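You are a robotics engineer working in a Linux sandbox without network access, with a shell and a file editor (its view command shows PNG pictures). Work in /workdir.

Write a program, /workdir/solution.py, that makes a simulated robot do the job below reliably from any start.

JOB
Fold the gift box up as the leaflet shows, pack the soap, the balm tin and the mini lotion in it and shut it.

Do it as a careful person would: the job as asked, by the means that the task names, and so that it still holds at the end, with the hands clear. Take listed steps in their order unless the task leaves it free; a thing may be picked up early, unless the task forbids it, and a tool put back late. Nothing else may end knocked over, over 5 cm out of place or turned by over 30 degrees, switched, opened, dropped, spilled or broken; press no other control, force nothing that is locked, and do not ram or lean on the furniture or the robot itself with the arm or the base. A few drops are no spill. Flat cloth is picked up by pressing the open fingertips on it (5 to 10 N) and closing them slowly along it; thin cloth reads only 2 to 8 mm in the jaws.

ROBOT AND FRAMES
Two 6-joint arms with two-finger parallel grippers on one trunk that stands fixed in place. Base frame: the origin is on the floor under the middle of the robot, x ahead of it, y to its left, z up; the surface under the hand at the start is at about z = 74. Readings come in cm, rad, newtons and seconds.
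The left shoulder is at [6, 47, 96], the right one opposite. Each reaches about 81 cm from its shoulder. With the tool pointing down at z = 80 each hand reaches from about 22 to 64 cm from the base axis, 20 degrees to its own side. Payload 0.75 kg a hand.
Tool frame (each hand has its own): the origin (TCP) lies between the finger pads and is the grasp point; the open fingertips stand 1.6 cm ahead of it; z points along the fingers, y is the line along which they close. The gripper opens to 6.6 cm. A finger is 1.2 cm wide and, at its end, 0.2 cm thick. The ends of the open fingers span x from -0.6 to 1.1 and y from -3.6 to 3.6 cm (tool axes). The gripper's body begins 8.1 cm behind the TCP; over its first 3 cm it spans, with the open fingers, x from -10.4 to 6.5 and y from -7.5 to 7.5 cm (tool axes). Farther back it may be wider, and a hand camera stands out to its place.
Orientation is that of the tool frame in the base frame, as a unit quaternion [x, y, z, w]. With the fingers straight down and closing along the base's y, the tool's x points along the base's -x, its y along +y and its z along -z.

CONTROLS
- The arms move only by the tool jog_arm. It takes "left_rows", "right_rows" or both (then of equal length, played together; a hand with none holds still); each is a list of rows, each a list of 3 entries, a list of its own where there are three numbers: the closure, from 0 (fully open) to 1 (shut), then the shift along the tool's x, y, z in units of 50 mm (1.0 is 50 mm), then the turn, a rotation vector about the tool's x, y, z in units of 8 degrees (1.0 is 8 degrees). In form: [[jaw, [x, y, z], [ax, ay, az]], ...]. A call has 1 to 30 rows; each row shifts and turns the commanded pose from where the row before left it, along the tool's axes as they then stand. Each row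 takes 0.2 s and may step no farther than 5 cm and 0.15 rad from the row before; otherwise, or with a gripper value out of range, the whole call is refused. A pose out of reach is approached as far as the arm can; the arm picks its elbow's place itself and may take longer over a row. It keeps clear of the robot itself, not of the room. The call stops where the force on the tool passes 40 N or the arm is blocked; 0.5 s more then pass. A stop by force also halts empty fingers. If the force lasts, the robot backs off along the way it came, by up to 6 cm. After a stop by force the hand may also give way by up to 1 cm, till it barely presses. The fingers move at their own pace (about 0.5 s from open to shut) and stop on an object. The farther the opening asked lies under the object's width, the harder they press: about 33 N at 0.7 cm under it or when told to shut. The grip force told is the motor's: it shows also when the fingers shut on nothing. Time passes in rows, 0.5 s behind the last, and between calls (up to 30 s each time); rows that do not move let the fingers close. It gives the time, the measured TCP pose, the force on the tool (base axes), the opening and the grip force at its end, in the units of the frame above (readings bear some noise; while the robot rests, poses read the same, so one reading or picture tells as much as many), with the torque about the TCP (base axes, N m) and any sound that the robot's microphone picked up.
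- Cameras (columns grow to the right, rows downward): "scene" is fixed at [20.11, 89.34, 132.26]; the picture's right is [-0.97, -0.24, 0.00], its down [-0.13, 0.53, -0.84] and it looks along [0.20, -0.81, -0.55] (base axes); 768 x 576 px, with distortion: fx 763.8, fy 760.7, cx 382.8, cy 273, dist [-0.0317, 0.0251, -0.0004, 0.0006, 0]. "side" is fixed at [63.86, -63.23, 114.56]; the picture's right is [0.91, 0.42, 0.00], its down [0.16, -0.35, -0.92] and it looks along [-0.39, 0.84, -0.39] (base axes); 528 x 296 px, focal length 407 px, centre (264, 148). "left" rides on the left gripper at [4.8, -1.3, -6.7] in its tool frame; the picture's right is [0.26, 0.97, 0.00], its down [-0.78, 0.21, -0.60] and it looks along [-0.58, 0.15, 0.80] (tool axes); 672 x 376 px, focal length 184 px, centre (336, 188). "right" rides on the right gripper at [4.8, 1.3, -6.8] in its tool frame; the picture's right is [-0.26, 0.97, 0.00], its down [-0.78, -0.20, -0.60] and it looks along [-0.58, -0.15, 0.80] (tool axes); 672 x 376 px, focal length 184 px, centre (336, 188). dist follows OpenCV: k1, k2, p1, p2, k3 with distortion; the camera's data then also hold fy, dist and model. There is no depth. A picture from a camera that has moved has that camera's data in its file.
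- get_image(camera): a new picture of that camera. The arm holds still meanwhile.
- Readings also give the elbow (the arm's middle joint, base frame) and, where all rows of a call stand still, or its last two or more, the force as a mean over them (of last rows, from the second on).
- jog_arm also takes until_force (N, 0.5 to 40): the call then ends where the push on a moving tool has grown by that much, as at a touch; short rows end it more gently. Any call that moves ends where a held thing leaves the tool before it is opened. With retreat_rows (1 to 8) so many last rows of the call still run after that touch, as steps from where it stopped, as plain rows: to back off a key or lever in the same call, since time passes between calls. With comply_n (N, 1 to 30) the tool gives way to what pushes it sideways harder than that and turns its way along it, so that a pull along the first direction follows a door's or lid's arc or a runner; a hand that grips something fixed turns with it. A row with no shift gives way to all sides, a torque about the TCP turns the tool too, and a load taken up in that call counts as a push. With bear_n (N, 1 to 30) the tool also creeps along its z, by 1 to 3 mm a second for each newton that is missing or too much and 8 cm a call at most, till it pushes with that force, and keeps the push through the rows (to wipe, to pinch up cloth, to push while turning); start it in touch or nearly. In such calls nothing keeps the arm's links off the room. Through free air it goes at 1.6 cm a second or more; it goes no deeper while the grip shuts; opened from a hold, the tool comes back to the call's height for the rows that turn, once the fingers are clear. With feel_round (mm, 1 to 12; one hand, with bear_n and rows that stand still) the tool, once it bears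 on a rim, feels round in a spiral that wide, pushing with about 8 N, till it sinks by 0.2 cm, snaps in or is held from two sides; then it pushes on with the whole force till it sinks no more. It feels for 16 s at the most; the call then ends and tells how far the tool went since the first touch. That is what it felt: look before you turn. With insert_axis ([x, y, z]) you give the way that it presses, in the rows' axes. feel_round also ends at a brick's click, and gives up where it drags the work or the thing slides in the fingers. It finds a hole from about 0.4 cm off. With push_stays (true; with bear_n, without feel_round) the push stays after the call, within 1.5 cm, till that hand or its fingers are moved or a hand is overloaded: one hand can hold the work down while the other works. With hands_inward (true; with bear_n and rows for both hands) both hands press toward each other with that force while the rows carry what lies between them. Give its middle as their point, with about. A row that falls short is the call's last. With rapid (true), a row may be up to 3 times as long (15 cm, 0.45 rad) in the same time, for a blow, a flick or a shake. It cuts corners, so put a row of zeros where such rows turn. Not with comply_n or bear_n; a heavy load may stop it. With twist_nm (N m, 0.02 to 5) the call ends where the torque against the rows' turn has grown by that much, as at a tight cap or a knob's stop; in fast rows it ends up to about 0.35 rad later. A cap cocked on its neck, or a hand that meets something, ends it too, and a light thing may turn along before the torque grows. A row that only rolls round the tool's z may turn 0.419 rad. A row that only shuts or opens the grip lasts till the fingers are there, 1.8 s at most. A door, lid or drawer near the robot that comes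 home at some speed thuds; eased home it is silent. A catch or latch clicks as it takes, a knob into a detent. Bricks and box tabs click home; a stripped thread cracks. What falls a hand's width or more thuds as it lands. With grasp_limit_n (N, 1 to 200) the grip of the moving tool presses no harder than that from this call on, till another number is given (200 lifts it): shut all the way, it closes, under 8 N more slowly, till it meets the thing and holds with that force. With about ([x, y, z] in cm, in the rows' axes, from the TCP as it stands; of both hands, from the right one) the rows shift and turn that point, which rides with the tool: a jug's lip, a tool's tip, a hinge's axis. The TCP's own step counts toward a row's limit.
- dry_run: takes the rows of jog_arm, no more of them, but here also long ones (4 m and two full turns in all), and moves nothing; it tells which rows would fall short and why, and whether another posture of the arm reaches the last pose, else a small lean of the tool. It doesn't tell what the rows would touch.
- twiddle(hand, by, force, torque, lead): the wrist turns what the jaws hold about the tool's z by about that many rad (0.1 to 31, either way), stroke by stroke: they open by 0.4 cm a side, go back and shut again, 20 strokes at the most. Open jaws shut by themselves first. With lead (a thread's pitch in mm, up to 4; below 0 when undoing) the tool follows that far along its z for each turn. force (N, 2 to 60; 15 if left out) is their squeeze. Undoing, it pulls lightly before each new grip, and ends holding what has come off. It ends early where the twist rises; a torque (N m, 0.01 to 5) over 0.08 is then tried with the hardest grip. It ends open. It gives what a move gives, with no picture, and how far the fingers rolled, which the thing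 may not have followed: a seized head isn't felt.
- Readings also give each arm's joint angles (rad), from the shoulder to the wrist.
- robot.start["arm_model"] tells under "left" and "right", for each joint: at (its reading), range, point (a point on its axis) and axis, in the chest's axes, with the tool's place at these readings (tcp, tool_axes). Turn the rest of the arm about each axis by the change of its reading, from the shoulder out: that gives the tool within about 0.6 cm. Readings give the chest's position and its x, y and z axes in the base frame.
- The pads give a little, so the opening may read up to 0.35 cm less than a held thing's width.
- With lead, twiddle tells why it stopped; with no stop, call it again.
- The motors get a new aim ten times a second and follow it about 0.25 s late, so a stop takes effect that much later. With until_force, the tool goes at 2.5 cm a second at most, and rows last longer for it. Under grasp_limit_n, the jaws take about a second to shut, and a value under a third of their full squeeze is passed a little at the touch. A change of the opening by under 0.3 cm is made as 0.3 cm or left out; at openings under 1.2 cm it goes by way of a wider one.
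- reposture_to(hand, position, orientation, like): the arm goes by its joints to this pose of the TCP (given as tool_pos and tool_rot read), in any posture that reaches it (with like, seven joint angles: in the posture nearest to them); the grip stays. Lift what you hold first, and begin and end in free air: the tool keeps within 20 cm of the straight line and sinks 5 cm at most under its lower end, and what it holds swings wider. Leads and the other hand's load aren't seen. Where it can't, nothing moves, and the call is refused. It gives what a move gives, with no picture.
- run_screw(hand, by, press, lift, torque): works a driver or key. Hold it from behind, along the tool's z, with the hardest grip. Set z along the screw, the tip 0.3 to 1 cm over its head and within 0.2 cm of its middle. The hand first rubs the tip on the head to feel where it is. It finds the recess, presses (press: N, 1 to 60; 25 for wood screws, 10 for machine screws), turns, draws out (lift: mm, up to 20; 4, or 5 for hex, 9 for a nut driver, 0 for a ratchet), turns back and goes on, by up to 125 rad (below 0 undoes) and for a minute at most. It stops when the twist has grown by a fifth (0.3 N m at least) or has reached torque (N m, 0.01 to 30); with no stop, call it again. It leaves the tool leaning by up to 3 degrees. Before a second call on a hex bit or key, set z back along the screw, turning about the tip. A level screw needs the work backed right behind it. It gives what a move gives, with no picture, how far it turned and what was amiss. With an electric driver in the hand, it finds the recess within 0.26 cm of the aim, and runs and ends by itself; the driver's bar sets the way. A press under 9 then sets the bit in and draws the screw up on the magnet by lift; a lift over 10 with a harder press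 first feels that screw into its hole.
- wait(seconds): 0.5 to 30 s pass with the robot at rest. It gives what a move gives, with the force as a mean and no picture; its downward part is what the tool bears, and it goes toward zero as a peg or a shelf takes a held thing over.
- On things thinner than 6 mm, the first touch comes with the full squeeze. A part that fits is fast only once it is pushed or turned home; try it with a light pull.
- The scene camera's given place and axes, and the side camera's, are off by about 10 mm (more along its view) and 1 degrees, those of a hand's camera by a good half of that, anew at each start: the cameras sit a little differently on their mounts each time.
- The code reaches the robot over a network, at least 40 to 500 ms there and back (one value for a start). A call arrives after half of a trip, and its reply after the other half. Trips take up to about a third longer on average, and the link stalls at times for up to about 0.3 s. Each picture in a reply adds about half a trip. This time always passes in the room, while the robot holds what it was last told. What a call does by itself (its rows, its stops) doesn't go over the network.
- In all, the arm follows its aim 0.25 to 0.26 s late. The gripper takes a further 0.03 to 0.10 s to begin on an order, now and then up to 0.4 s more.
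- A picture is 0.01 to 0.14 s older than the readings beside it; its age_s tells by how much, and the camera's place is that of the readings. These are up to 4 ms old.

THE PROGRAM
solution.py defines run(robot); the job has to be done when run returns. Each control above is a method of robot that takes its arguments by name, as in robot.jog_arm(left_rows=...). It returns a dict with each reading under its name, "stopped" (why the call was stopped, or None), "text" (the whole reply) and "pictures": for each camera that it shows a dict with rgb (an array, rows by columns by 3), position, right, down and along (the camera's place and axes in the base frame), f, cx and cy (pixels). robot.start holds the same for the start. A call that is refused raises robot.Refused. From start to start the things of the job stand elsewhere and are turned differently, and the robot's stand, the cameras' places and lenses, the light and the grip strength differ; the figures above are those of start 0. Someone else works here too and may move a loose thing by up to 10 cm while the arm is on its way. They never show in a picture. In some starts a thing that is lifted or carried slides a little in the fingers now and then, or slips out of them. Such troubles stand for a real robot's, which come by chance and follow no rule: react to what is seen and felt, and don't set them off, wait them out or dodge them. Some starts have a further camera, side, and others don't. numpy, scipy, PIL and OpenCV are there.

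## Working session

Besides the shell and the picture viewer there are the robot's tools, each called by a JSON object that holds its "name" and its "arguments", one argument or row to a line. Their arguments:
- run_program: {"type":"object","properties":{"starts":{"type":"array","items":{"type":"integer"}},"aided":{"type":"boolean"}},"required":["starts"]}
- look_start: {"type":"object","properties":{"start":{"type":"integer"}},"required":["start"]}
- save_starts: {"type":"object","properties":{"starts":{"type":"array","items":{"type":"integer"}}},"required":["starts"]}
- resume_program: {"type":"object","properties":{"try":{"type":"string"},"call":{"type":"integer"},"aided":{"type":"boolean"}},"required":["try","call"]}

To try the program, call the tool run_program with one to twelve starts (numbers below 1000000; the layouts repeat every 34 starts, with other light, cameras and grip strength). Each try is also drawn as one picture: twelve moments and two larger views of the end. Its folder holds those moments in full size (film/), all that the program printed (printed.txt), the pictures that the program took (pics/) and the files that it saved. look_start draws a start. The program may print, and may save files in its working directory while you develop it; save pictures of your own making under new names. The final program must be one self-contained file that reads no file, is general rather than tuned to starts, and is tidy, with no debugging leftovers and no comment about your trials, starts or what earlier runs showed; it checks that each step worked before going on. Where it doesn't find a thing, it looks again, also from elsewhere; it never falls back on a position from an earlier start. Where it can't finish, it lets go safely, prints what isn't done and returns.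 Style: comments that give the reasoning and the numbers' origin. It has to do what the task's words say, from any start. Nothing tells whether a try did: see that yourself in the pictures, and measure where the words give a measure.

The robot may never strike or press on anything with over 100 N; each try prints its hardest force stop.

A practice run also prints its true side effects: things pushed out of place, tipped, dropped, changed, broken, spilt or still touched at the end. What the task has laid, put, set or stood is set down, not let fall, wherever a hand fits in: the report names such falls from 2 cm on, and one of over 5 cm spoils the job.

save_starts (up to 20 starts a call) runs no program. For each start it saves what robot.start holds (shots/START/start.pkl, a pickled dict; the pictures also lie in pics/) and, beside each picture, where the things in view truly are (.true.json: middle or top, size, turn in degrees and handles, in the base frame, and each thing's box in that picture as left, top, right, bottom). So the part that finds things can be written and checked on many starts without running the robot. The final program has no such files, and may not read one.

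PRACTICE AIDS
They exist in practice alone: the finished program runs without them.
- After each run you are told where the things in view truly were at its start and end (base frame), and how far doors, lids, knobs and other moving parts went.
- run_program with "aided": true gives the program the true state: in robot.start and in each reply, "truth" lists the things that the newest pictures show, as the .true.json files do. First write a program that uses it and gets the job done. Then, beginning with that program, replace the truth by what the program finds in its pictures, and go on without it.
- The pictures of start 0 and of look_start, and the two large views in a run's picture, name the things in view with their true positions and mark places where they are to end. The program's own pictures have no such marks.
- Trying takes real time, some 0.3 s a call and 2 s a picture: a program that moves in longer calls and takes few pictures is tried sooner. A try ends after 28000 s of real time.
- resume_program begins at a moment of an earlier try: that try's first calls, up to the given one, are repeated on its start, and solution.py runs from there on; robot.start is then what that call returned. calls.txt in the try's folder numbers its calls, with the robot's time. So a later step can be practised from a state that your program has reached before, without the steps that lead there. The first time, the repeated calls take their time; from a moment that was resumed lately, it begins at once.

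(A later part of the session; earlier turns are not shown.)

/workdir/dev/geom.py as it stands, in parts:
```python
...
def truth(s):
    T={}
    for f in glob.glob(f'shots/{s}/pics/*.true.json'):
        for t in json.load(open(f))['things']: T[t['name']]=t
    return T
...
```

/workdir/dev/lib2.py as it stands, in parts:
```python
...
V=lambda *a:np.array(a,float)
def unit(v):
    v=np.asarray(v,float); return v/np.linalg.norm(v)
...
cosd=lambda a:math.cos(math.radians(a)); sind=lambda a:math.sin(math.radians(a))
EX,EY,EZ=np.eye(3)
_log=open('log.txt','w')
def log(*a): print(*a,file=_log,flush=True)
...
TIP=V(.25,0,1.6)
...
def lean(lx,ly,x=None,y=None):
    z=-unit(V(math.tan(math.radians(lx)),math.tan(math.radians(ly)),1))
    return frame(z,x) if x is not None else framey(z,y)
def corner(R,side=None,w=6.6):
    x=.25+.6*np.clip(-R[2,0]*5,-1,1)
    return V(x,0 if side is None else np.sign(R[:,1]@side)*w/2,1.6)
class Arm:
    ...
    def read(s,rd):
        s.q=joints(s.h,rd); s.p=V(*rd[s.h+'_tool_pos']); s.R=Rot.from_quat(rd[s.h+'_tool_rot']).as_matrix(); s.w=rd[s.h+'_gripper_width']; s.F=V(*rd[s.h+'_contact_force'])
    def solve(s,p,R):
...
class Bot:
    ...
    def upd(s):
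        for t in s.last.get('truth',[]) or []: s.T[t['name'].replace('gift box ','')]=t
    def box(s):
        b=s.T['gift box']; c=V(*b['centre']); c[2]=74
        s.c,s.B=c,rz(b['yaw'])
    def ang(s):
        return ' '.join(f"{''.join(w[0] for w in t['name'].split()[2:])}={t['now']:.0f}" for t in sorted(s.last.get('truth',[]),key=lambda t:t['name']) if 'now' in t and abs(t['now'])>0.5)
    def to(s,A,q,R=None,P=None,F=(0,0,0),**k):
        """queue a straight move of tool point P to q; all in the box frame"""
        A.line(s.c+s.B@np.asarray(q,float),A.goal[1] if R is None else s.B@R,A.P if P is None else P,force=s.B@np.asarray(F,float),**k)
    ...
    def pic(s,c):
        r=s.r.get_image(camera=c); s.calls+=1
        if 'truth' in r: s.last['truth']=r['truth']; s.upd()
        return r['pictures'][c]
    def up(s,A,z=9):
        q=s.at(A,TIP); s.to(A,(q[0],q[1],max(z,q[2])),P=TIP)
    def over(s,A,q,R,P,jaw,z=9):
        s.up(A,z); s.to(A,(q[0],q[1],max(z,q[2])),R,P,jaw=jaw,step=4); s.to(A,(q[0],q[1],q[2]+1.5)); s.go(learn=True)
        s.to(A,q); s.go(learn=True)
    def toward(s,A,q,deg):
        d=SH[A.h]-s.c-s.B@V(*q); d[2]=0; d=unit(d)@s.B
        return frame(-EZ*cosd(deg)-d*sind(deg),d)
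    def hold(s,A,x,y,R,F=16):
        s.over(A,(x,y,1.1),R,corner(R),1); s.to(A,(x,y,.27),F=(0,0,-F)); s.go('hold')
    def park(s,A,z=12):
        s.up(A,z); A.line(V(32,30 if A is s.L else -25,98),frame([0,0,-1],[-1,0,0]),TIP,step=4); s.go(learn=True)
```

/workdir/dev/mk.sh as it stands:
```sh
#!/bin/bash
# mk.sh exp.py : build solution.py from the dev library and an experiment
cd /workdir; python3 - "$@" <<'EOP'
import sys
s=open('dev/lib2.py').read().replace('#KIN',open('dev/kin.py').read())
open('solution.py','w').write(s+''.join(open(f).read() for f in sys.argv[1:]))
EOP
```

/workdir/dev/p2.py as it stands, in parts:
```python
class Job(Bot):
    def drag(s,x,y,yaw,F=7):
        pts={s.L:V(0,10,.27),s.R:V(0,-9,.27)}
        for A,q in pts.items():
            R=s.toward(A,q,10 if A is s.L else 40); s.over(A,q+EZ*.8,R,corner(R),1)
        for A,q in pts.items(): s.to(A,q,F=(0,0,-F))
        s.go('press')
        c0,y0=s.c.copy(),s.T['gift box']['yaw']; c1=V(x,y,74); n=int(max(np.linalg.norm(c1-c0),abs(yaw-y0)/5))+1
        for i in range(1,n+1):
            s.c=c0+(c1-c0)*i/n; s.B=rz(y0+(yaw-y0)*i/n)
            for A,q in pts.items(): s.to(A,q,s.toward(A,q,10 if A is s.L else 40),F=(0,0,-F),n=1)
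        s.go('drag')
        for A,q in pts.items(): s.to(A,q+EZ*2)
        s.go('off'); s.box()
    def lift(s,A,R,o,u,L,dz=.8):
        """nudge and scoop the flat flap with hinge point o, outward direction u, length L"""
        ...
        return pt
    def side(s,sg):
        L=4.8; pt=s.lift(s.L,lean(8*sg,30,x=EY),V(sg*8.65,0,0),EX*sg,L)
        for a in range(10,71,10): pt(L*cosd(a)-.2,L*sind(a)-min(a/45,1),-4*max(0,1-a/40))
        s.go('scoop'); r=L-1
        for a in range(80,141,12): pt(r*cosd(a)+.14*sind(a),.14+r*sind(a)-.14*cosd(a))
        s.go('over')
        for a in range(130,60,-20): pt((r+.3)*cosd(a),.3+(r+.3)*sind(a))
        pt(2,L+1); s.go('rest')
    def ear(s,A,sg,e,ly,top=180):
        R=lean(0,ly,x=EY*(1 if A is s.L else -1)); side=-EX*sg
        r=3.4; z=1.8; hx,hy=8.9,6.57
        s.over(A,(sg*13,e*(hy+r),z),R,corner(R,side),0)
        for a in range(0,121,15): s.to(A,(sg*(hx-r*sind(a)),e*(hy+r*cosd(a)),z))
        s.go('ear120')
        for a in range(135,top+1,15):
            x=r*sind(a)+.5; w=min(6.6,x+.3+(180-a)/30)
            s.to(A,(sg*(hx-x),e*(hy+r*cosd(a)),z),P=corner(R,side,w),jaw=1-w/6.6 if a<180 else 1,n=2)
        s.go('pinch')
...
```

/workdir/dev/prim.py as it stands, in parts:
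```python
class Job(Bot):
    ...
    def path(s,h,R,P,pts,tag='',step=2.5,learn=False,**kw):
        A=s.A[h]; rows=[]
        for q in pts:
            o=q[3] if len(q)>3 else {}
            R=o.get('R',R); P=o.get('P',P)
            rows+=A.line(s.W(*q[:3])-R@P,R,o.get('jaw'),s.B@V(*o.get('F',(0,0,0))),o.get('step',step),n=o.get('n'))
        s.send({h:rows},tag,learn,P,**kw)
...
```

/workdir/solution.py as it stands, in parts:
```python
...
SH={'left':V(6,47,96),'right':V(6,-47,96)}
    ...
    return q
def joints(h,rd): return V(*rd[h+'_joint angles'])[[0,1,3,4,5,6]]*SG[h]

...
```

```bash
cd /workdir; cat $(dev/L)/log.txt
```

```text
#6 press l -0.2,10.2,0.3 e -0.2,0.2,0.0 F -4,2,17 w0.0 r 0.4,-9.2,0.1 e 0.4,-0.2,-0.2 F 1,-2,10 w0.0 | 0.1,0.0,0.1 -13.0   
#8 drag l 0.1,10.4,0.3 e 0.1,0.4,0.0 F 2,1,2 w0.0 r -4.6,-13.6,0.6 e -4.6,-4.6,0.3 F -1,-13,14 w0.0 | -1.6,-6.2,0.2 -11.0   ['right hand out of reach, approached as far as the arm can: row 14 (row 14: joint 4, 6 at its end (1 is at the shoulder); short by 0.1 cm and 0.105 rad)']
#9 off l -0.3,10.6,1.0 e -0.3,0.6,-1.3 F 0,0,-2 w0.0 r -4.5,-13.6,0.6 e -4.5,-4.6,-1.7 F 0,-11,12 w0.0 | -1.6,-6.2,0.2 -11.0   ['right hand out of reach, approached as far as the arm can: row 1 (row 1: joint 4, 6 at its end (1 is at the shoulder); short by 0.1 cm and 0.14 rad)']
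#11 None r -2.0,-7.6,0.6 e -2.0,-3.6,-2.0 F 1,-7,11 w0.0 | 0.1,0.1,0.2 -11.0   ['right hand out of reach, approached as far as the arm can: row 1 (row 1: joint 4, 6 at its end (1 is at the shoulder); short by 0.2 cm and 0.14 rad)']
#12 None r -2.0,-7.6,0.6 e -2.0,-3.6,-0.5 F -0,-7,11 w0.0 | 0.1,0.1,0.2 -11.0   ['right hand out of reach, approached as far as the arm can: row 1 (row 1: joint 4, 6 at its end (1 is at the shoulder); short by 0.1 cm and 0.14 rad)']
#13 hold r -2.0,-7.6,0.6 e -2.0,-3.6,0.3 F 2,-7,11 w0.0 | 0.1,0.1,0.2 -11.0   ['right hand out of reach, approached as far as the arm can: row 1 (row 1: joint 4, 6 at its end (1 is at the shoulder); short by 0.1 cm and 0.14 rad)']
#16 push l 13.3,0.2,-0.1 e -0.2,0.2,-0.1 F 10,-1,1 w6.6 | 0.2,0.1,0.2 -11.0   
#17 nudge l 13.2,0.4,0.2 e -0.3,0.4,-0.6 F 11,-0,-3 w6.6 | 0.1,0.2,0.2 -10.0  bw=-1 rs=4 
#18 free l 14.1,0.2,-0.1 e -0.2,0.2,-0.1 F -7,4,9 w6.5 | 0.1,0.2,0.2 -10.0  bw=-1 rs=1 
#19 scoop l 11.3,1.5,3.4 e 1.2,1.5,-0.1 F 9,-0,-3 w6.6 | -0.9,0.6,0.8 -6.0 5 bw=-1 fw=5 lfe=5 rfe=1 rs=36 
#20 over l 7.2,0.7,3.4 e 1.3,0.7,0.7 F 7,-1,1 w6.6 | -1.1,0.7,0.1 -5.0  lfe=1 rs=94 
#21 rest l 10.5,0.0,5.5 e -0.1,0.0,-0.3 F -0,0,-2 w6.5 | -1.1,0.7,0.2 -5.0 1 bw=-1 fw=1 lfe=1 rs=46 
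#24 push l -13.2,-0.3,0.4 e 0.2,-0.3,0.4 F -6,-0,6 w6.6 | -0.3,0.5,0.1 -5.0  lfe=1 rs=46 
#25 nudge l -12.0,0.3,1.4 e 1.4,0.3,0.6 F 1,-0,-2 w6.5 | -0.3,0.5,0.1 -5.0  lfe=1 rs=46 
#26 free l -14.1,-0.1,0.3 e 0.2,-0.1,0.3 F -3,7,20 w6.5 | -0.3,0.5,0.1 -5.0  lfe=1 rs=46 
#27 scoop l -10.1,0.3,3.5 e -0.0,0.3,-0.0 F -2,1,0 w6.5 | 0.1,0.3,0.1 -5.0  lbe=1 lfe=1 rs=46 
#28 over l -5.9,0.4,2.7 e -0.1,0.4,-0.0 F -1,-0,1 w6.5 | 0.1,0.3,0.1 -5.0  lbe=1 lfe=1 rs=46 
#29 rest l -10.5,0.5,5.8 e 0.2,0.5,0.0 F 3,-2,-2 w6.5 | 0.1,0.3,0.1 -5.0  lbe=1 lfe=1 rs=46 
#33 ear120 l 7.5,6.3,2.5 e 1.5,1.4,0.7 F -0,5,3 w6.5 | 0.5,0.1,0.2 -7.0  lfe=1 rbe=1 rs=119 
#34 pinch l 9.1,3.1,2.4 e 0.7,-0.0,0.6 F -3,4,2 w0.0 | 0.5,0.1,0.1 -7.0  lbe=1 lfe=1 rbe=1 rs=97 
#35 rest l 4.8,8.0,7.5 e 0.4,-0.6,0.5 F 3,-2,-1 w6.6 | -2.1,0.9,0.2 8.0  lbe=1 lfe=1 rbe=1 rs=61 
#38 ear120 l -5.6,5.7,2.2 e 0.4,0.8,0.4 F -1,2,1 w6.6 | -2.1,0.9,0.2 8.0  lbe=1 lfe=1 rbe=1 
#39 pinch l -7.2,4.0,2.3 e 0.3,0.7,0.5 F -1,2,1 w2.2 | -2.1,0.9,0.2 8.0  lbe=1 lfe=1 rbe=1 
#40 rest l -4.3,9.8,7.5 e 0.1,1.3,0.5 F -0,-0,-2 w6.6 | -2.1,0.9,0.2 8.0  lbe=1 lfe=1 rbe=1 
#41 None r -1.1,-7.2,1.0 e -2.4,30.2,-23.0 F 5,-5,9 w0.0 | -2.1,0.9,0.2 8.0  lbe=1 lfe=1 rbe=1 ['right hand out of reach, approached as far as the arm can: row 1 (row 1: joint 4, 6 at its end (1 is at the shoulder); short by 0.1 cm and 0.14 rad)']
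#44 hold l -0.2,3.1,0.2 e -0.2,0.1,-0.1 F -6,6,22 w0.0 | -2.1,0.8,0.1 8.0  lbe=1 lfe=1 rbe=1 rs=61 
#45 None r 1.4,-9.3,0.0 e 14.4,0.7,-3.3 F 4,-5,8 w0.0 | -2.1,0.8,0.1 8.0  lbe=1 lfe=1 rbe=1 rs=61 ['right hand out of reach, approached as far as the arm can: row 1 (row 1: joint 4, 6 at its end (1 is at the shoulder); short by 0.2 cm and 0.14 rad)']
#46 None r -0.6,-8.1,0.5 e 12.4,1.8,-1.3 F 1,1,9 w6.5 | -1.8,0.7,0.1 10.0  lbe=1 lfe=1 rbe=1 rs=61 ['right hand out of reach, approached as far as the arm can: row 1 (row 1: joint 4, 6 at its end (1 is at the shoulder); short by 0.4 cm and 0.14 rad)']
#47 ear120 r -0.6,-8.1,0.5 e 5.3,-3.3,-1.3 F 1,1,9 w6.5 | -1.8,0.7,0.1 10.0  lbe=1 lfe=1 rbe=1 rs=61 ['right hand out of reach, approached as far as the arm can: row 1 (row 1: joint 4, 6 at its end (1 is at the shoulder); short by 0.4 cm and 0.14 rad)']
#48 pinch r -1.5,-7.6,0.7 e 5.2,-4.0,-1.1 F 4,1,9 w5.6 | -1.8,0.7,0.1 10.0  lbe=1 lfe=1 rbe=1 rs=61 ['right hand out of reach, approached as far as the arm can: row 1 (row 1: joint 4, 6 at its end (1 is at the shoulder); short by 0.2 cm and 0.14 rad)']
#49 rest r 0.3,-8.6,0.3 e 4.7,0.0,-6.7 F 2,-1,9 w4.4 | -1.7,0.6,0.1 10.0  lbe=1 lfe=1 rbe=1 rs=61 ['right hand out of reach, approached as far as the arm can: row 1 (row 1: joint 4, 6 at its end (1 is at the shoulder); short by 0.2 cm and 0.122 rad)']
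#50 None r -6.2,-5.4,1.5 e -19.2,4.6,-1.8 F -1,-2,10 w6.5 | -1.6,0.6,0.1 11.0  lfe=1 rbe=1 rs=61 ['right hand out of reach, approached as far as the arm can: row 1 (row 1: joint 4, 6 at its end (1 is at the shoulder); short by 0.1 cm and 0.14 rad)']
#51 None r 2.6,-5.1,5.3 e -10.4,4.9,3.5 F 15,-1,19 w6.3 | -1.7,0.6,0.1 11.0  lfe=1 rbe=1 rs=61 ['right hand out of reach, approached as far as the arm can: row 12 (row 12: joint 4 at its end (1 is at the shoulder); short by 0.4 cm and 0.105 rad)']
#52 ear120 r 2.6,-5.1,5.3 e -3.3,-0.2,3.5 F 10,1,17 w6.3 | -1.7,0.6,0.1 11.0  lfe=1 rbe=1 rs=61 ["right hand out of reach, approached as far as the arm can: row 2 (row 2: the arm can't take that pose from this posture; short by 1.1 cm and 0.017 rad)"]
#53 pinch r -1.9,-4.7,1.1 e -9.5,-1.4,-0.7 F 1,-4,4 w5.6 | -1.7,0.6,0.1 11.0  lfe=1 rbe=1 rs=61 ['right hand out of reach, approached as far as the arm can: row 12 (row 12: joint 4, 6 at its end (1 is at the shoulder); short by 0.2 cm and 0.052 rad)']
#54 rest r -3.5,-3.8,1.3 e -7.9,4.8,-5.7 F 2,-4,3 w3.6 | -1.7,0.6,0.1 11.0  lfe=1 rbe=1 rs=61 ['right hand out of reach, approached as far as the arm can: row 1 (row 1: joint 4, 6 at its end (1 is at the shoulder); short by 0.2 cm and 0.14 rad)']
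#55 None r -1.4,-4.4,1.4 e -2.7,33.0,-22.6 F 1,-2,3 w6.6 | -1.6,0.6,0.1 11.0  lfe=1 rbe=1 rs=61 ['right hand out of reach, approached as far as the arm can: row 1 (row 1: joint 4, 6 at its end (1 is at the shoulder); short by 0.1 cm and 0.14 rad)']
lfe=1 rbe=1 rs=61
```

```bash
cd /workdir
cat > dev/mock.py <<'E'
"""offline kinematic check: python3 dev/mock.py start [start..]; prints margins that are small"""
import sys,os,pickle,math,numpy as np; sys.path.insert(0,'/workdir/dev')
os.chdir('/workdir')
from geom import truth
from scipy.spatial import cKDTree
from scipy.spatial.transform import Rotation as Rot
def boxpts(x0,x1,y0,y1,h0,h1,d=1.2):
    g=[np.linspace(a,b,max(2,int(abs(b-a)/d)+2)) for a,b in((x0,x1),(y0,y1),(h0,h1))]
    P=np.stack(np.meshgrid(*g),-1).reshape(-1,3); m=np.zeros(len(P),bool)
    for i in range(3): m|=(P[:,i]==g[i][0])|(P[:,i]==g[i][-1])
    P=P[m]; P[:,2]=1.6-P[:,2]; return P
BODY=np.vstack([boxpts(-3,3.5,-7.6,7.6,9.7,13),boxpts(4.8,6.5,-2.2,2.2,8.2,10.5),boxpts(-11,-6,-2.2,2.2,11.2,16),boxpts(-3.5,3.5,-3.5,3.5,13,24)])
def cloud(w):
    F=[(.25+sx*(.6+.315*min(h,7.3)),sy*(w/2+(.105*h if k==0 else .2+.424*h)),1.6-h) for h in np.arange(0,9.7,.8) for sx in(-1,0,1) for sy in(-1,1) for k in(0,1)]
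    return np.vstack([BODY,np.clip(F,[-9,-7.6,-20],[9,7.6,9])])
src=open('solution.py').read().replace("open('log.txt','w')","open('/tmp/mocklog.txt','w')")
verbose='-v' in sys.argv
for st in [a for a in sys.argv[1:] if a[0]!='-']:
    M={}; exec(src,M); T=truth(int(st)); start=pickle.load(open(f'shots/{st}/start.pkl','rb')); start['truth']=list(T.values()); bots=[]; trace={'left':[],'right':[]}
    oi=M['Bot'].__init__; oa=M['Arm'].aim; og=M['Bot'].go
    def init(s,r): bots.append(s); oi(s,r)
    def aim(s,q):
        n=len(s.rows); oa(s,q); trace[s.h]+=[(q,s.jaw)]*(len(s.rows)-n)
    pend=[]
    def go(s,tag=None,*a,**k):
        n=max(map(len,trace.values())); m={}
        def mn(k,v): m[k]=min(m.get(k,99),v)
        for i in range(n):
            C={}
            for A in(s.L,s.R):
                t=trace[A.h]; q,j=t[min(i,len(t)-1)] if t else (A.qd,A.jaw); p,R=M['fk'](A.h,q); c=C[A.h]=p+cloud(6.6*(1-j))@R.T; h=A.h[0]
                if not t: continue
                mn(h+'ext',60.6-np.linalg.norm(p-19.98*R[:,2]-M['SH'][A.h])); mn(h+'q4',math.degrees(min(q[4],2.2-q[4]))/10); mn(h+'q35',(175-math.degrees(np.abs(q[[3,5]]).max()))/5)
                mn(h+'plat',np.maximum(c[:,0]-17,c[:,2]-83.3).min()); mn(h+'tab',c[:len(BODY),2].min()-74)
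                l=c[c[:,1]>-5]; 
                if len(l): mn(h+'leaf',((max(58,s.c[0]+18)+(l[:,2]-74)*.7-l[:,0])*.82).min())
            mn('gg',cKDTree(C['left']).query(C['right'])[0].min())
        for t in trace.values(): t.clear()
        bad={k:round(float(v),1) for k,v in m.items() if v<(2 if not verbose else 4)}
        if bad: print(st,s.calls,tag,bad)
        og(s,tag,*a,**k)
    M['Bot'].__init__=init; M['Arm'].aim=aim; M['Bot'].go=go
    class Robot:
        def jog_arm(r,**k):
            b=bots[0]; d=dict(start); d['stopped']=None; d['text']=''; d['t']=0
            for A in(b.L,b.R):
                p,R=M['fk'](A.h,A.qd); q=A.qd*M['SG'][A.h]
                d[A.h+'_joint angles']=[q[0],q[1],0,*q[2:]]; d[A.h+'_tool_pos']=p; d[A.h+'_tool_rot']=Rot.from_matrix(R).as_quat(); d[A.h+'_gripper_width']=6.6*(1-A.jaw)
            if hasattr(b,'c'): T['gift box']['centre']=list(b.c); T['gift box']['yaw']=math.degrees(math.atan2(b.B[1,0],b.B[0,0]))
            return d
        def get_image(r,camera): return {'pictures':start['pictures']}
        def wait(r,**k): return r.jog_arm()
    r=Robot(); r.start=start
    try: M['run'](r)
    except Exception as e:
        import traceback; print(st,'EXC',e,[f.name+':'+str(f.lineno) for f in traceback.extract_tb(e.__traceback__)][1:4])
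E
python3 - <<'E'
s=open('/workdir/dev/lib2.py').read()
s=s.replace('''        d=SH[A.h]-s.c-s.B@V(*q); d[2]=0; d=unit(d)@s.B
''','''        d=SH[A.h]-s.c-s.B@V(*q); d[2]=0; D=np.linalg.norm(d); d=unit(d)@s.B
        deg=np.interp(D,[50,58,65,70,75],[0,15,28,40,50]) if deg is None else deg
''').replace("def toward(s,A,q,deg):","def toward(s,A,q,deg=None):")
open('/workdir/dev/lib2.py','w').write(s)
s=open('/workdir/dev/p2.py').read()
s=s.replace(",10 if A is s.L else 40","").replace("V(0,-9,.27)","V(0,-10,.27)")
open('/workdir/dev/p2.py','w').write(s)
E
cat > dev/e10.py <<'E'
def run(robot):
    b=Job(robot); b.box(); L,R=b.L,b.R
    b.drag(40,21,-5)
    b.up(L,12); b.go()
    b.hold(R,-1,-5,b.toward(R,(-1,-5,0)))
    b.side(1); b.side(-1); b.pic('scene')
    b.hold(R,1,-13,lean(5,-35,x=-EY))
    b.ear(L,1,1,20); b.ear(L,-1,1,20,165)
    b.ear(L,-1,-1,10,150); b.ear(L,1,-1,10,165); b.park(L); b.park(R); b.pic('scene'); log(b.ang())
E
dev/mk.sh dev/p2.py dev/e10.py; python3 dev/mock.py 33 3 8
```

```text
33 13 push {'lleaf': 1.8}
33 15 free {'lleaf': 2.0}
33 17 over {'gg': 2.0}
33 25 over {'gg': 0.4}
33 26 rest {'gg': 0.7}
33 31 None {'lleaf': -0.2}
33 32 None {'lleaf': -1.1}
33 33 ear120 {'lleaf': 0.6}
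33 36 None {'lplat': 1.2}
33 37 None {'lplat': 0.7}
33 41 None {'lplat': -0.0}
33 42 None {'lplat': -0.5}
33 43 ear120 {'lplat': 1.0, 'gg': 1.7}
33 45 rest {'gg': 0.4}
33 EXC left cannot reach [55.33  9.17 84.71] ['run:191', 'ear:175', 'over:131']
3 2 None {'rext': 1.6}
3 3 None {'rext': 1.5}
3 4 press {'rext': 1.4, 'rtab': 1.4}
3 5 drag {'rext': 1.8, 'rtab': 1.6}
3 13 push {'lleaf': 1.8}
3 15 free {'lleaf': 2.0}
3 17 over {'gg': 2.0}
3 25 over {'gg': 0.4}
3 26 rest {'gg': 0.7}
3 31 None {'lleaf': -0.2}
3 32 None {'lleaf': -1.1}
3 33 ear120 {'lleaf': 0.6}
3 36 None {'lplat': 1.2}
3 37 None {'lplat': 0.7}
3 41 None {'lplat': -0.0}
3 42 None {'lplat': -0.5}
3 43 ear120 {'lplat': 1.0, 'gg': 1.7}
3 45 rest {'gg': 0.4}
3 EXC left cannot reach [55.33  9.17 84.71] ['run:191', 'ear:175', 'over:131']
8 EXC right cannot reach [53.06 12.68 84.68] ['run:185', 'drag:145', 'over:131']
```

```bash
cd /workdir; python3 - <<'E'
s=open('/workdir/dev/p2.py').read()
s=s[:s.index("    def side(")]+'''    def side(s,sg):
        L=4.8; R=lean(8*sg,30,x=EY); pt=s.lift(s.L,R,V(sg*8.65,0,0),EX*sg,L)
        for a in range(10,71,10): pt(L*cosd(a)-.2,L*sind(a)-min(a/45,1),-4*max(0,1-a/40))
        s.go('scoop'); r=L-1
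        pt(r*cosd(80)+.14,r,jaw=.55,P=corner(R,EX*sg,3),n=3)
        for a in range(92,141,12): pt(r*cosd(a)+.14*sind(a),.14+r*sind(a)-.14*cosd(a))
        s.go('over')
        for a in range(130,60,-20): pt((r+.3)*cosd(a),.3+(r+.3)*sind(a))
        pt(2,L+1); s.go('rest')
    def ear(s,A,sg,e,R,gap=2):
        r=3.6; z=1.8; hx,hy=8.9,6.57
        s.over(A,(sg*13,e*(hy+r),z),R,TIP,1)
        for a in range(0,121,15): s.to(A,(sg*(hx-r*sind(a)),e*(hy+r*cosd(a)),z))
        s.go('ear120')
        s.to(A,(sg*(hx-2.8),e*(hy-3),z)); s.to(A,(sg*(hx-gap),e*(hy-3.6),z),step=1); s.go('press')
        s.to(A,(sg*(hx-3.4),e*(hy-2.5),z)); s.to(A,(sg*(hx-4.2),e*hy,z+.5)); s.to(A,(sg*(hx-4.2),e*(hy+2),z+1)); s.to(A,(sg*(hx-4.2),e*(hy+2),7)); s.go('rest')
'''
s=s.replace("pts={s.L:V(0,10,.27),s.R:V(0,-10,.27)}","pts={s.L:V(0,12,.27),s.R:min([V(-11,-9,.27),V(-6,-14.5,.27)],key=lambda q:np.linalg.norm(s.c+s.B@q-SH['right']))}")
open('/workdir/dev/p2.py','w').write(s)
E
cat > dev/e10.py <<'E'
def run(robot):
    b=Job(robot); b.box(); L,R=b.L,b.R
    b.drag(40,21,-5)
    b.up(L,12); b.go()
    b.hold(R,-1,-5,b.toward(R,(-1,-5,0)))
    b.side(1); b.side(-1); b.pic('scene')
    b.ear(L,1,1,lean(-10,20,x=EY),.8); b.ear(L,-1,1,lean(5,20,x=EY),1.5)
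    b.hold(R,1,-14,lean(5,-35,x=-EY))
    b.ear(L,-1,-1,lean(5,15,x=EY),2.2); b.ear(L,1,-1,lean(-10,18,x=EY),2.9); b.park(L); b.park(R); b.pic('scene'); log(b.ang())
E
dev/mk.sh dev/p2.py dev/e10.py; python3 dev/mock.py 33 8
```

```text
33 13 push {'lleaf': 1.8}
33 15 free {'lleaf': 2.0}
33 25 over {'gg': 1.1}
33 26 rest {'gg': 1.2}
33 31 press {'gg': 1.5}
33 32 rest {'gg': 1.7}
33 35 ear120 {'gg': 1.2}
33 36 press {'gg': 0.3}
33 37 rest {'gg': 0.8}
33 43 ear120 {'gg': 1.5}
33 45 rest {'gg': 1.5}
33 46 None {'gg': 0.5}
33 48 ear120 {'gg': 0.1}
33 49 press {'gg': 0.1}
33 50 rest {'gg': 0.2}
33 51 None {'gg': 1.6}
8 5 drag {'rplat': 1.5}
8 6 off {'rplat': 1.5}
8 13 push {'lleaf': 1.8}
8 15 free {'lleaf': 2.0}
8 25 over {'gg': 1.1}
8 26 rest {'gg': 1.2}
8 31 press {'gg': 1.5}
8 32 rest {'gg': 1.7}
8 35 ear120 {'gg': 1.2}
8 36 press {'gg': 0.3}
8 37 rest {'gg': 0.8}
8 43 ear120 {'gg': 1.5}
8 45 rest {'gg': 1.5}
8 46 None {'gg': 0.5}
8 48 ear120 {'gg': 0.1}
8 49 press {'gg': 0.1}
8 50 rest {'gg': 0.2}
8 51 None {'gg': 1.6}
```

```bash
cd /workdir; sed -i 's/V(sg\*8.65,0,0)/V(sg*8.65,1,0)/' dev/p2.py; cat > dev/e10.py <<'E'
def run(robot):
    b=Job(robot); b.box(); L,R=b.L,b.R
    b.drag(40,21,-5)
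    b.up(L,12); b.go()
    b.hold(R,-1,-5,lean(-15,-42,x=-EY))
    b.side(1); b.side(-1); b.pic('scene')
    b.hold(R,0,-14,lean(0,-40,x=-EY))
    b.ear(L,1,1,lean(-10,20,x=-EY),.8); b.ear(L,-1,1,lean(5,20,x=-EY),1.5)
    b.ear(L,-1,-1,lean(3,18,x=-EY),2.2); b.ear(L,1,-1,lean(-8,20,x=-EY),2.9); b.park(L); b.park(R); b.pic('scene'); log(b.ang())
E
dev/mk.sh dev/p2.py dev/e10.py; python3 dev/mock.py 33
```

```text
33 13 push {'lleaf': 1.7}
33 15 free {'lleaf': 1.9}
33 25 over {'gg': 1.4}
33 26 rest {'gg': 1.9}
33 28 None {'gg': 1.8}
33 46 rest {'gg': 0.3}
33 47 None {'gg': 1.2}
33 51 rest {'gg': 0.5}
33 52 None {'gg': 2.0}
```

{"name": "run_program", "arguments": {
  "starts": [33],
  "aided": true
}}

```text
start 33: the program ran to its end; ended at 104 s after 55 calls; force stops 0; side effects: none; picture: runs/014_start33/film.png
truly, at the start (base frame, cm): gift box middle [36.6, 10.9, 74.1], turned -13.0 degrees; soap middle [41.5, -20.7, 75.9], turned 107.0 degrees; gift box inside top [36.7, 11.1, 74.3], turned -13.0 degrees; balm tin middle [50.0, -18.1, 75.8], turned 91.0 degrees; mini lotion middle [58.8, -17.5, 75.9], turned -174.0 degrees; gift box front wall middle [34.5, 1.8, 74.1], turned to -0.0 degrees (shut 90.0, open 0.0); gift box left side middle [25.9, 13.5, 74.1], turned to 0.0 degrees (shut 90.0, open 0.0); gift box wall top middle [33.8, -0.8, 74.1], turned to -0.0 degrees (shut 90.0, open 0.0); gift box back wall middle [38.8, 20.0, 74.1], turned to -0.0 degrees (shut 90.0, open 0.0); gift box left front ear middle [23.7, 4.2, 74.1], turned to -0.0 degrees (shut 90.0, open 0.0); gift box inner wall middle [33.2, -3.5, 74.1], turned to 0.0 degrees (shut 90.0, open 0.0); gift box left back ear middle [28.0, 22.5, 74.1], turned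 to 0.0 degrees (shut 90.0, open 0.0); gift box right side middle [47.4, 8.4, 74.1], turned to 0.0 degrees (shut 90.0, open 0.0); gift box right front ear middle [45.2, -0.9, 74.1], turned to -0.0 degrees (shut 90.0, open 0.0); gift box right back ear middle [49.5, 17.4, 74.1], turned to 0.0 degrees (shut 90.0, open 0.0); gift box lid middle [40.8, 28.5, 74.1], turned to -0.0 degrees (shut 90.0, open 0.0)
truly, at the end (base frame, cm): gift box middle [35.4, 20.3, 74.2], turned 7.0 degrees; soap middle [41.5, -20.7, 75.9], turned 107.0 degrees; gift box inside top [35.3, 20.5, 74.3], turned 7.0 degrees; balm tin middle [50.0, -18.1, 75.8], turned 91.0 degrees; mini lotion middle [58.8, -17.5, 75.9], turned -174.0 degrees; gift box right back ear middle [42.2, 28.5, 77.6], turned to 76.9 degrees (shut 90.0, open 0.0); gift box back wall middle [34.2, 29.6, 74.1], turned to 0.0 degrees (shut 90.0, open 0.0); gift box left back ear middle [23.2, 28.1, 74.2], turned to 0.2 degrees (shut 90.0, open 0.0); gift box lid middle [33.0, 38.3, 74.1], turned to -0.0 degrees (shut 90.0, open 0.0); gift box right side middle [45.3, 21.6, 76.1], turned to 55.4 degrees (shut 90.0, open 0.0); gift box left lid wing middle [23.1, 37.3, 74.2], turned to 0.3 degrees (shut 90.0, open 0.0); gift box left side middle [24.4, 18.9, 74.2], turned to 0.2 degrees (shut 90.0, open 0.0); gift box right lid wing middle [42.9, 39.9, 74.2], turned to 0.1 degrees (shut 90.0, open 0.0); gift box lid flap middle [32.0, 46.6, 74.2], turned to 0.1 degrees (shut 90.0, open 0.0); parts board middle [50.2, -19.1, 74.4], turned 101.0 degrees; gift box front wall middle [36.6, 11.1, 74.2], turned to -0.1 degrees (shut 90.0, open 0.0)
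truly, parts that move: gift box front wall turns from 90 (shut) to 0 (open) degrees: -0 at the start, -0.2 to 0.3 on the way, -0.1 at the end; gift box left side turns from 90 (shut) to 0 (open) degrees: 0 at the start, 0 to 0.2 on the way, 0.2 at the end; gift box wall top turns from 90 (shut) to 0 (open) degrees: -0 at the start, -0.7 to -0 on the way, -0.7 at the end; gift box back wall turns from 90 (shut) to 0 (open) degrees: -0 at the start, -0.2 to 0.1 on the way, 0 at the end; gift box left front ear turns from 90 (shut) to 0 (open) degrees: -0 at the start, -0 to 1.3 on the way, 1.3 at the end; gift box inner wall turns from 90 (shut) to 0 (open) degrees: 0 at the start, 0 to 0.8 on the way, 0.8 at the end; gift box left back ear turns from 90 (shut) to 0 (open) degrees: 0 at the start, 0 to 0.2 on the way, 0.2 at the end; gift box right side turns from 90 (shut) to 0 (open) degrees: 0 at the start, 0 to 112 on the way, 55.4 at the end
```

```bash
cd /workdir; cat $(dev/L)/log.txt
```

```text
#5 press l -0.1,12.1,0.3 e -0.1,0.1,0.0 F -2,1,13 w0.0 r -6.1,-15.0,0.3 e -0.1,-0.5,0.0 F -2,-8,16 w0.0 | 0.0,0.0,0.2 -13.0   
#6 drag l 0.0,12.0,0.3 e 0.0,-0.0,0.0 F 2,-1,-1 w0.0 r -6.2,-14.5,0.3 e -0.2,0.0,0.0 F -3,-8,12 w0.0 | 0.4,-0.3,0.2 -9.0   
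#7 off l -0.0,12.0,2.3 e -0.0,0.0,0.0 F 0,-0,-2 w0.0 r -6.0,-14.5,2.1 e -0.0,-0.0,-0.2 F -0,0,-2 w0.0 | 0.4,-0.2,0.2 -9.0   
#11 hold r -0.9,-5.3,-0.1 e 0.1,-0.3,-0.3 F -2,-9,19 w0.0 | 0.0,0.0,0.1 -9.0   
#14 push l 13.2,1.3,-0.2 e -0.3,0.3,-0.2 F 11,-0,-0 w6.6 | 0.1,0.0,0.1 -9.0   
#15 nudge l 13.1,1.5,0.3 e -0.4,0.5,-0.5 F 8,2,-3 w6.6 | -0.0,0.1,0.1 -9.0  rs=6 
#16 free l 14.2,1.0,-0.2 e -0.1,0.0,-0.2 F -4,0,5 w6.5 | -0.0,0.1,0.1 -9.0  rs=1 
#17 scoop l 10.8,1.6,3.8 e 0.7,0.6,0.3 F 8,-1,-2 w6.6 | -0.2,0.3,0.1 -7.0  rs=56 
#18 over l 6.7,1.4,3.6 e 0.9,0.4,0.9 F 6,-1,3 w3.0 | -0.2,0.3,0.1 -7.0  rs=112 
#19 rest l 10.7,1.1,6.0 e 0.1,0.1,0.2 F -0,-1,-1 w3.0 | -0.2,0.3,0.1 -7.0  rs=56 
#22 push l -13.6,1.2,-0.0 e -0.1,0.2,-0.0 F -10,3,9 w6.6 | 0.2,0.1,0.1 -8.0  rs=55 
#23 nudge l -12.4,1.2,1.4 e 1.0,0.2,0.6 F 1,1,-3 w6.6 | 0.4,0.1,0.1 -9.0  rs=55 
#24 free l -14.3,1.3,0.0 e -0.0,0.3,0.0 F -1,3,11 w6.6 | 0.4,0.1,0.1 -9.0  rs=55 
#25 scoop l -10.3,1.1,3.7 e -0.2,0.1,0.2 F -2,0,-0 w6.6 | 0.4,0.1,0.1 -9.0  rs=55 
#26 over l -6.2,1.0,2.7 e -0.4,0.0,0.0 F -2,-0,2 w2.9 | 0.4,0.1,0.1 -9.0  rs=55 
#27 rest l -10.8,1.2,6.0 e -0.2,0.2,0.2 F 3,-1,-2 w2.9 | 0.4,0.1,0.1 -9.0  rs=55 
#31 hold r -0.1,-14.2,0.4 e -0.1,-0.2,0.1 F -4,-10,23 w0.0 | 0.2,-0.6,0.2 -9.0  rs=55 
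#35 ear120 l 6.3,4.9,2.1 e 0.6,0.1,0.3 F -2,1,2 w0.0 | 0.3,-0.6,0.2 -10.0  iw=1 rbe=116 rs=54 
#36 press l 8.4,3.0,2.1 e 0.3,0.0,0.3 F -4,2,2 w0.0 | 0.3,-0.6,0.2 -10.0  iw=1 rbe=152 rs=42 
#37 rest l 5.1,8.4,7.4 e 0.4,-0.2,0.4 F 0,-1,-2 w0.0 | 0.3,-0.6,0.2 -10.0  iw=1 rbe=77 rs=47 
#40 ear120 l -5.8,4.5,1.9 e 0.0,-0.2,0.1 F 3,-1,-2 w0.0 | 0.3,-0.6,0.2 -10.0  iw=1 rbe=77 
#41 press l -7.4,2.7,2.1 e 0.0,-0.3,0.3 F 2,-1,-2 w0.0 | 0.3,-0.6,0.2 -10.0  iw=1 rbe=77 
#42 rest l -4.7,8.4,7.2 e 0.0,-0.2,0.2 F -1,-0,-2 w0.0 | 0.3,-0.6,0.2 -10.0  iw=1 rbe=77 
#45 ear120 l -5.4,-4.6,2.1 e 0.4,0.1,0.3 F 2,-2,-2 w0.0 | 0.3,-0.6,0.2 -10.0  iw=1 rbe=77 rs=47 
#46 press l -6.3,-2.9,2.1 e 0.4,0.1,0.3 F 4,-2,-2 w0.0 | 0.3,-0.5,0.2 -10.0  iw=1 rbe=77 rs=47 
#47 rest l -4.4,-8.4,7.2 e 0.3,0.2,0.2 F -0,-1,-3 w0.0 | 0.3,-0.5,0.2 -10.0  iw=1 rbe=77 rs=47 
#50 ear120 l 6.4,-6.8,3.4 e 0.6,-2.1,1.6 F 6,-7,3 w0.0 | -4.3,0.2,0.1 4.0  iw=1 lfe=1 rbe=77 rfe=21 rs=92 
#51 press l 6.3,-5.7,3.5 e 0.3,-2.7,1.7 F 5,-8,4 w0.0 | -5.2,0.1,0.1 8.0  iw=1 lfe=1 rbe=77 rfe=7 rs=87 
#52 rest l 4.6,-9.5,7.0 e -0.1,-0.9,-0.0 F 1,-0,-2 w0.0 | -5.2,0.1,0.2 8.0  iw=1 lfe=1 rbe=77 rfe=4 rs=56 wt=-1 
rbe=77 rs=55
```

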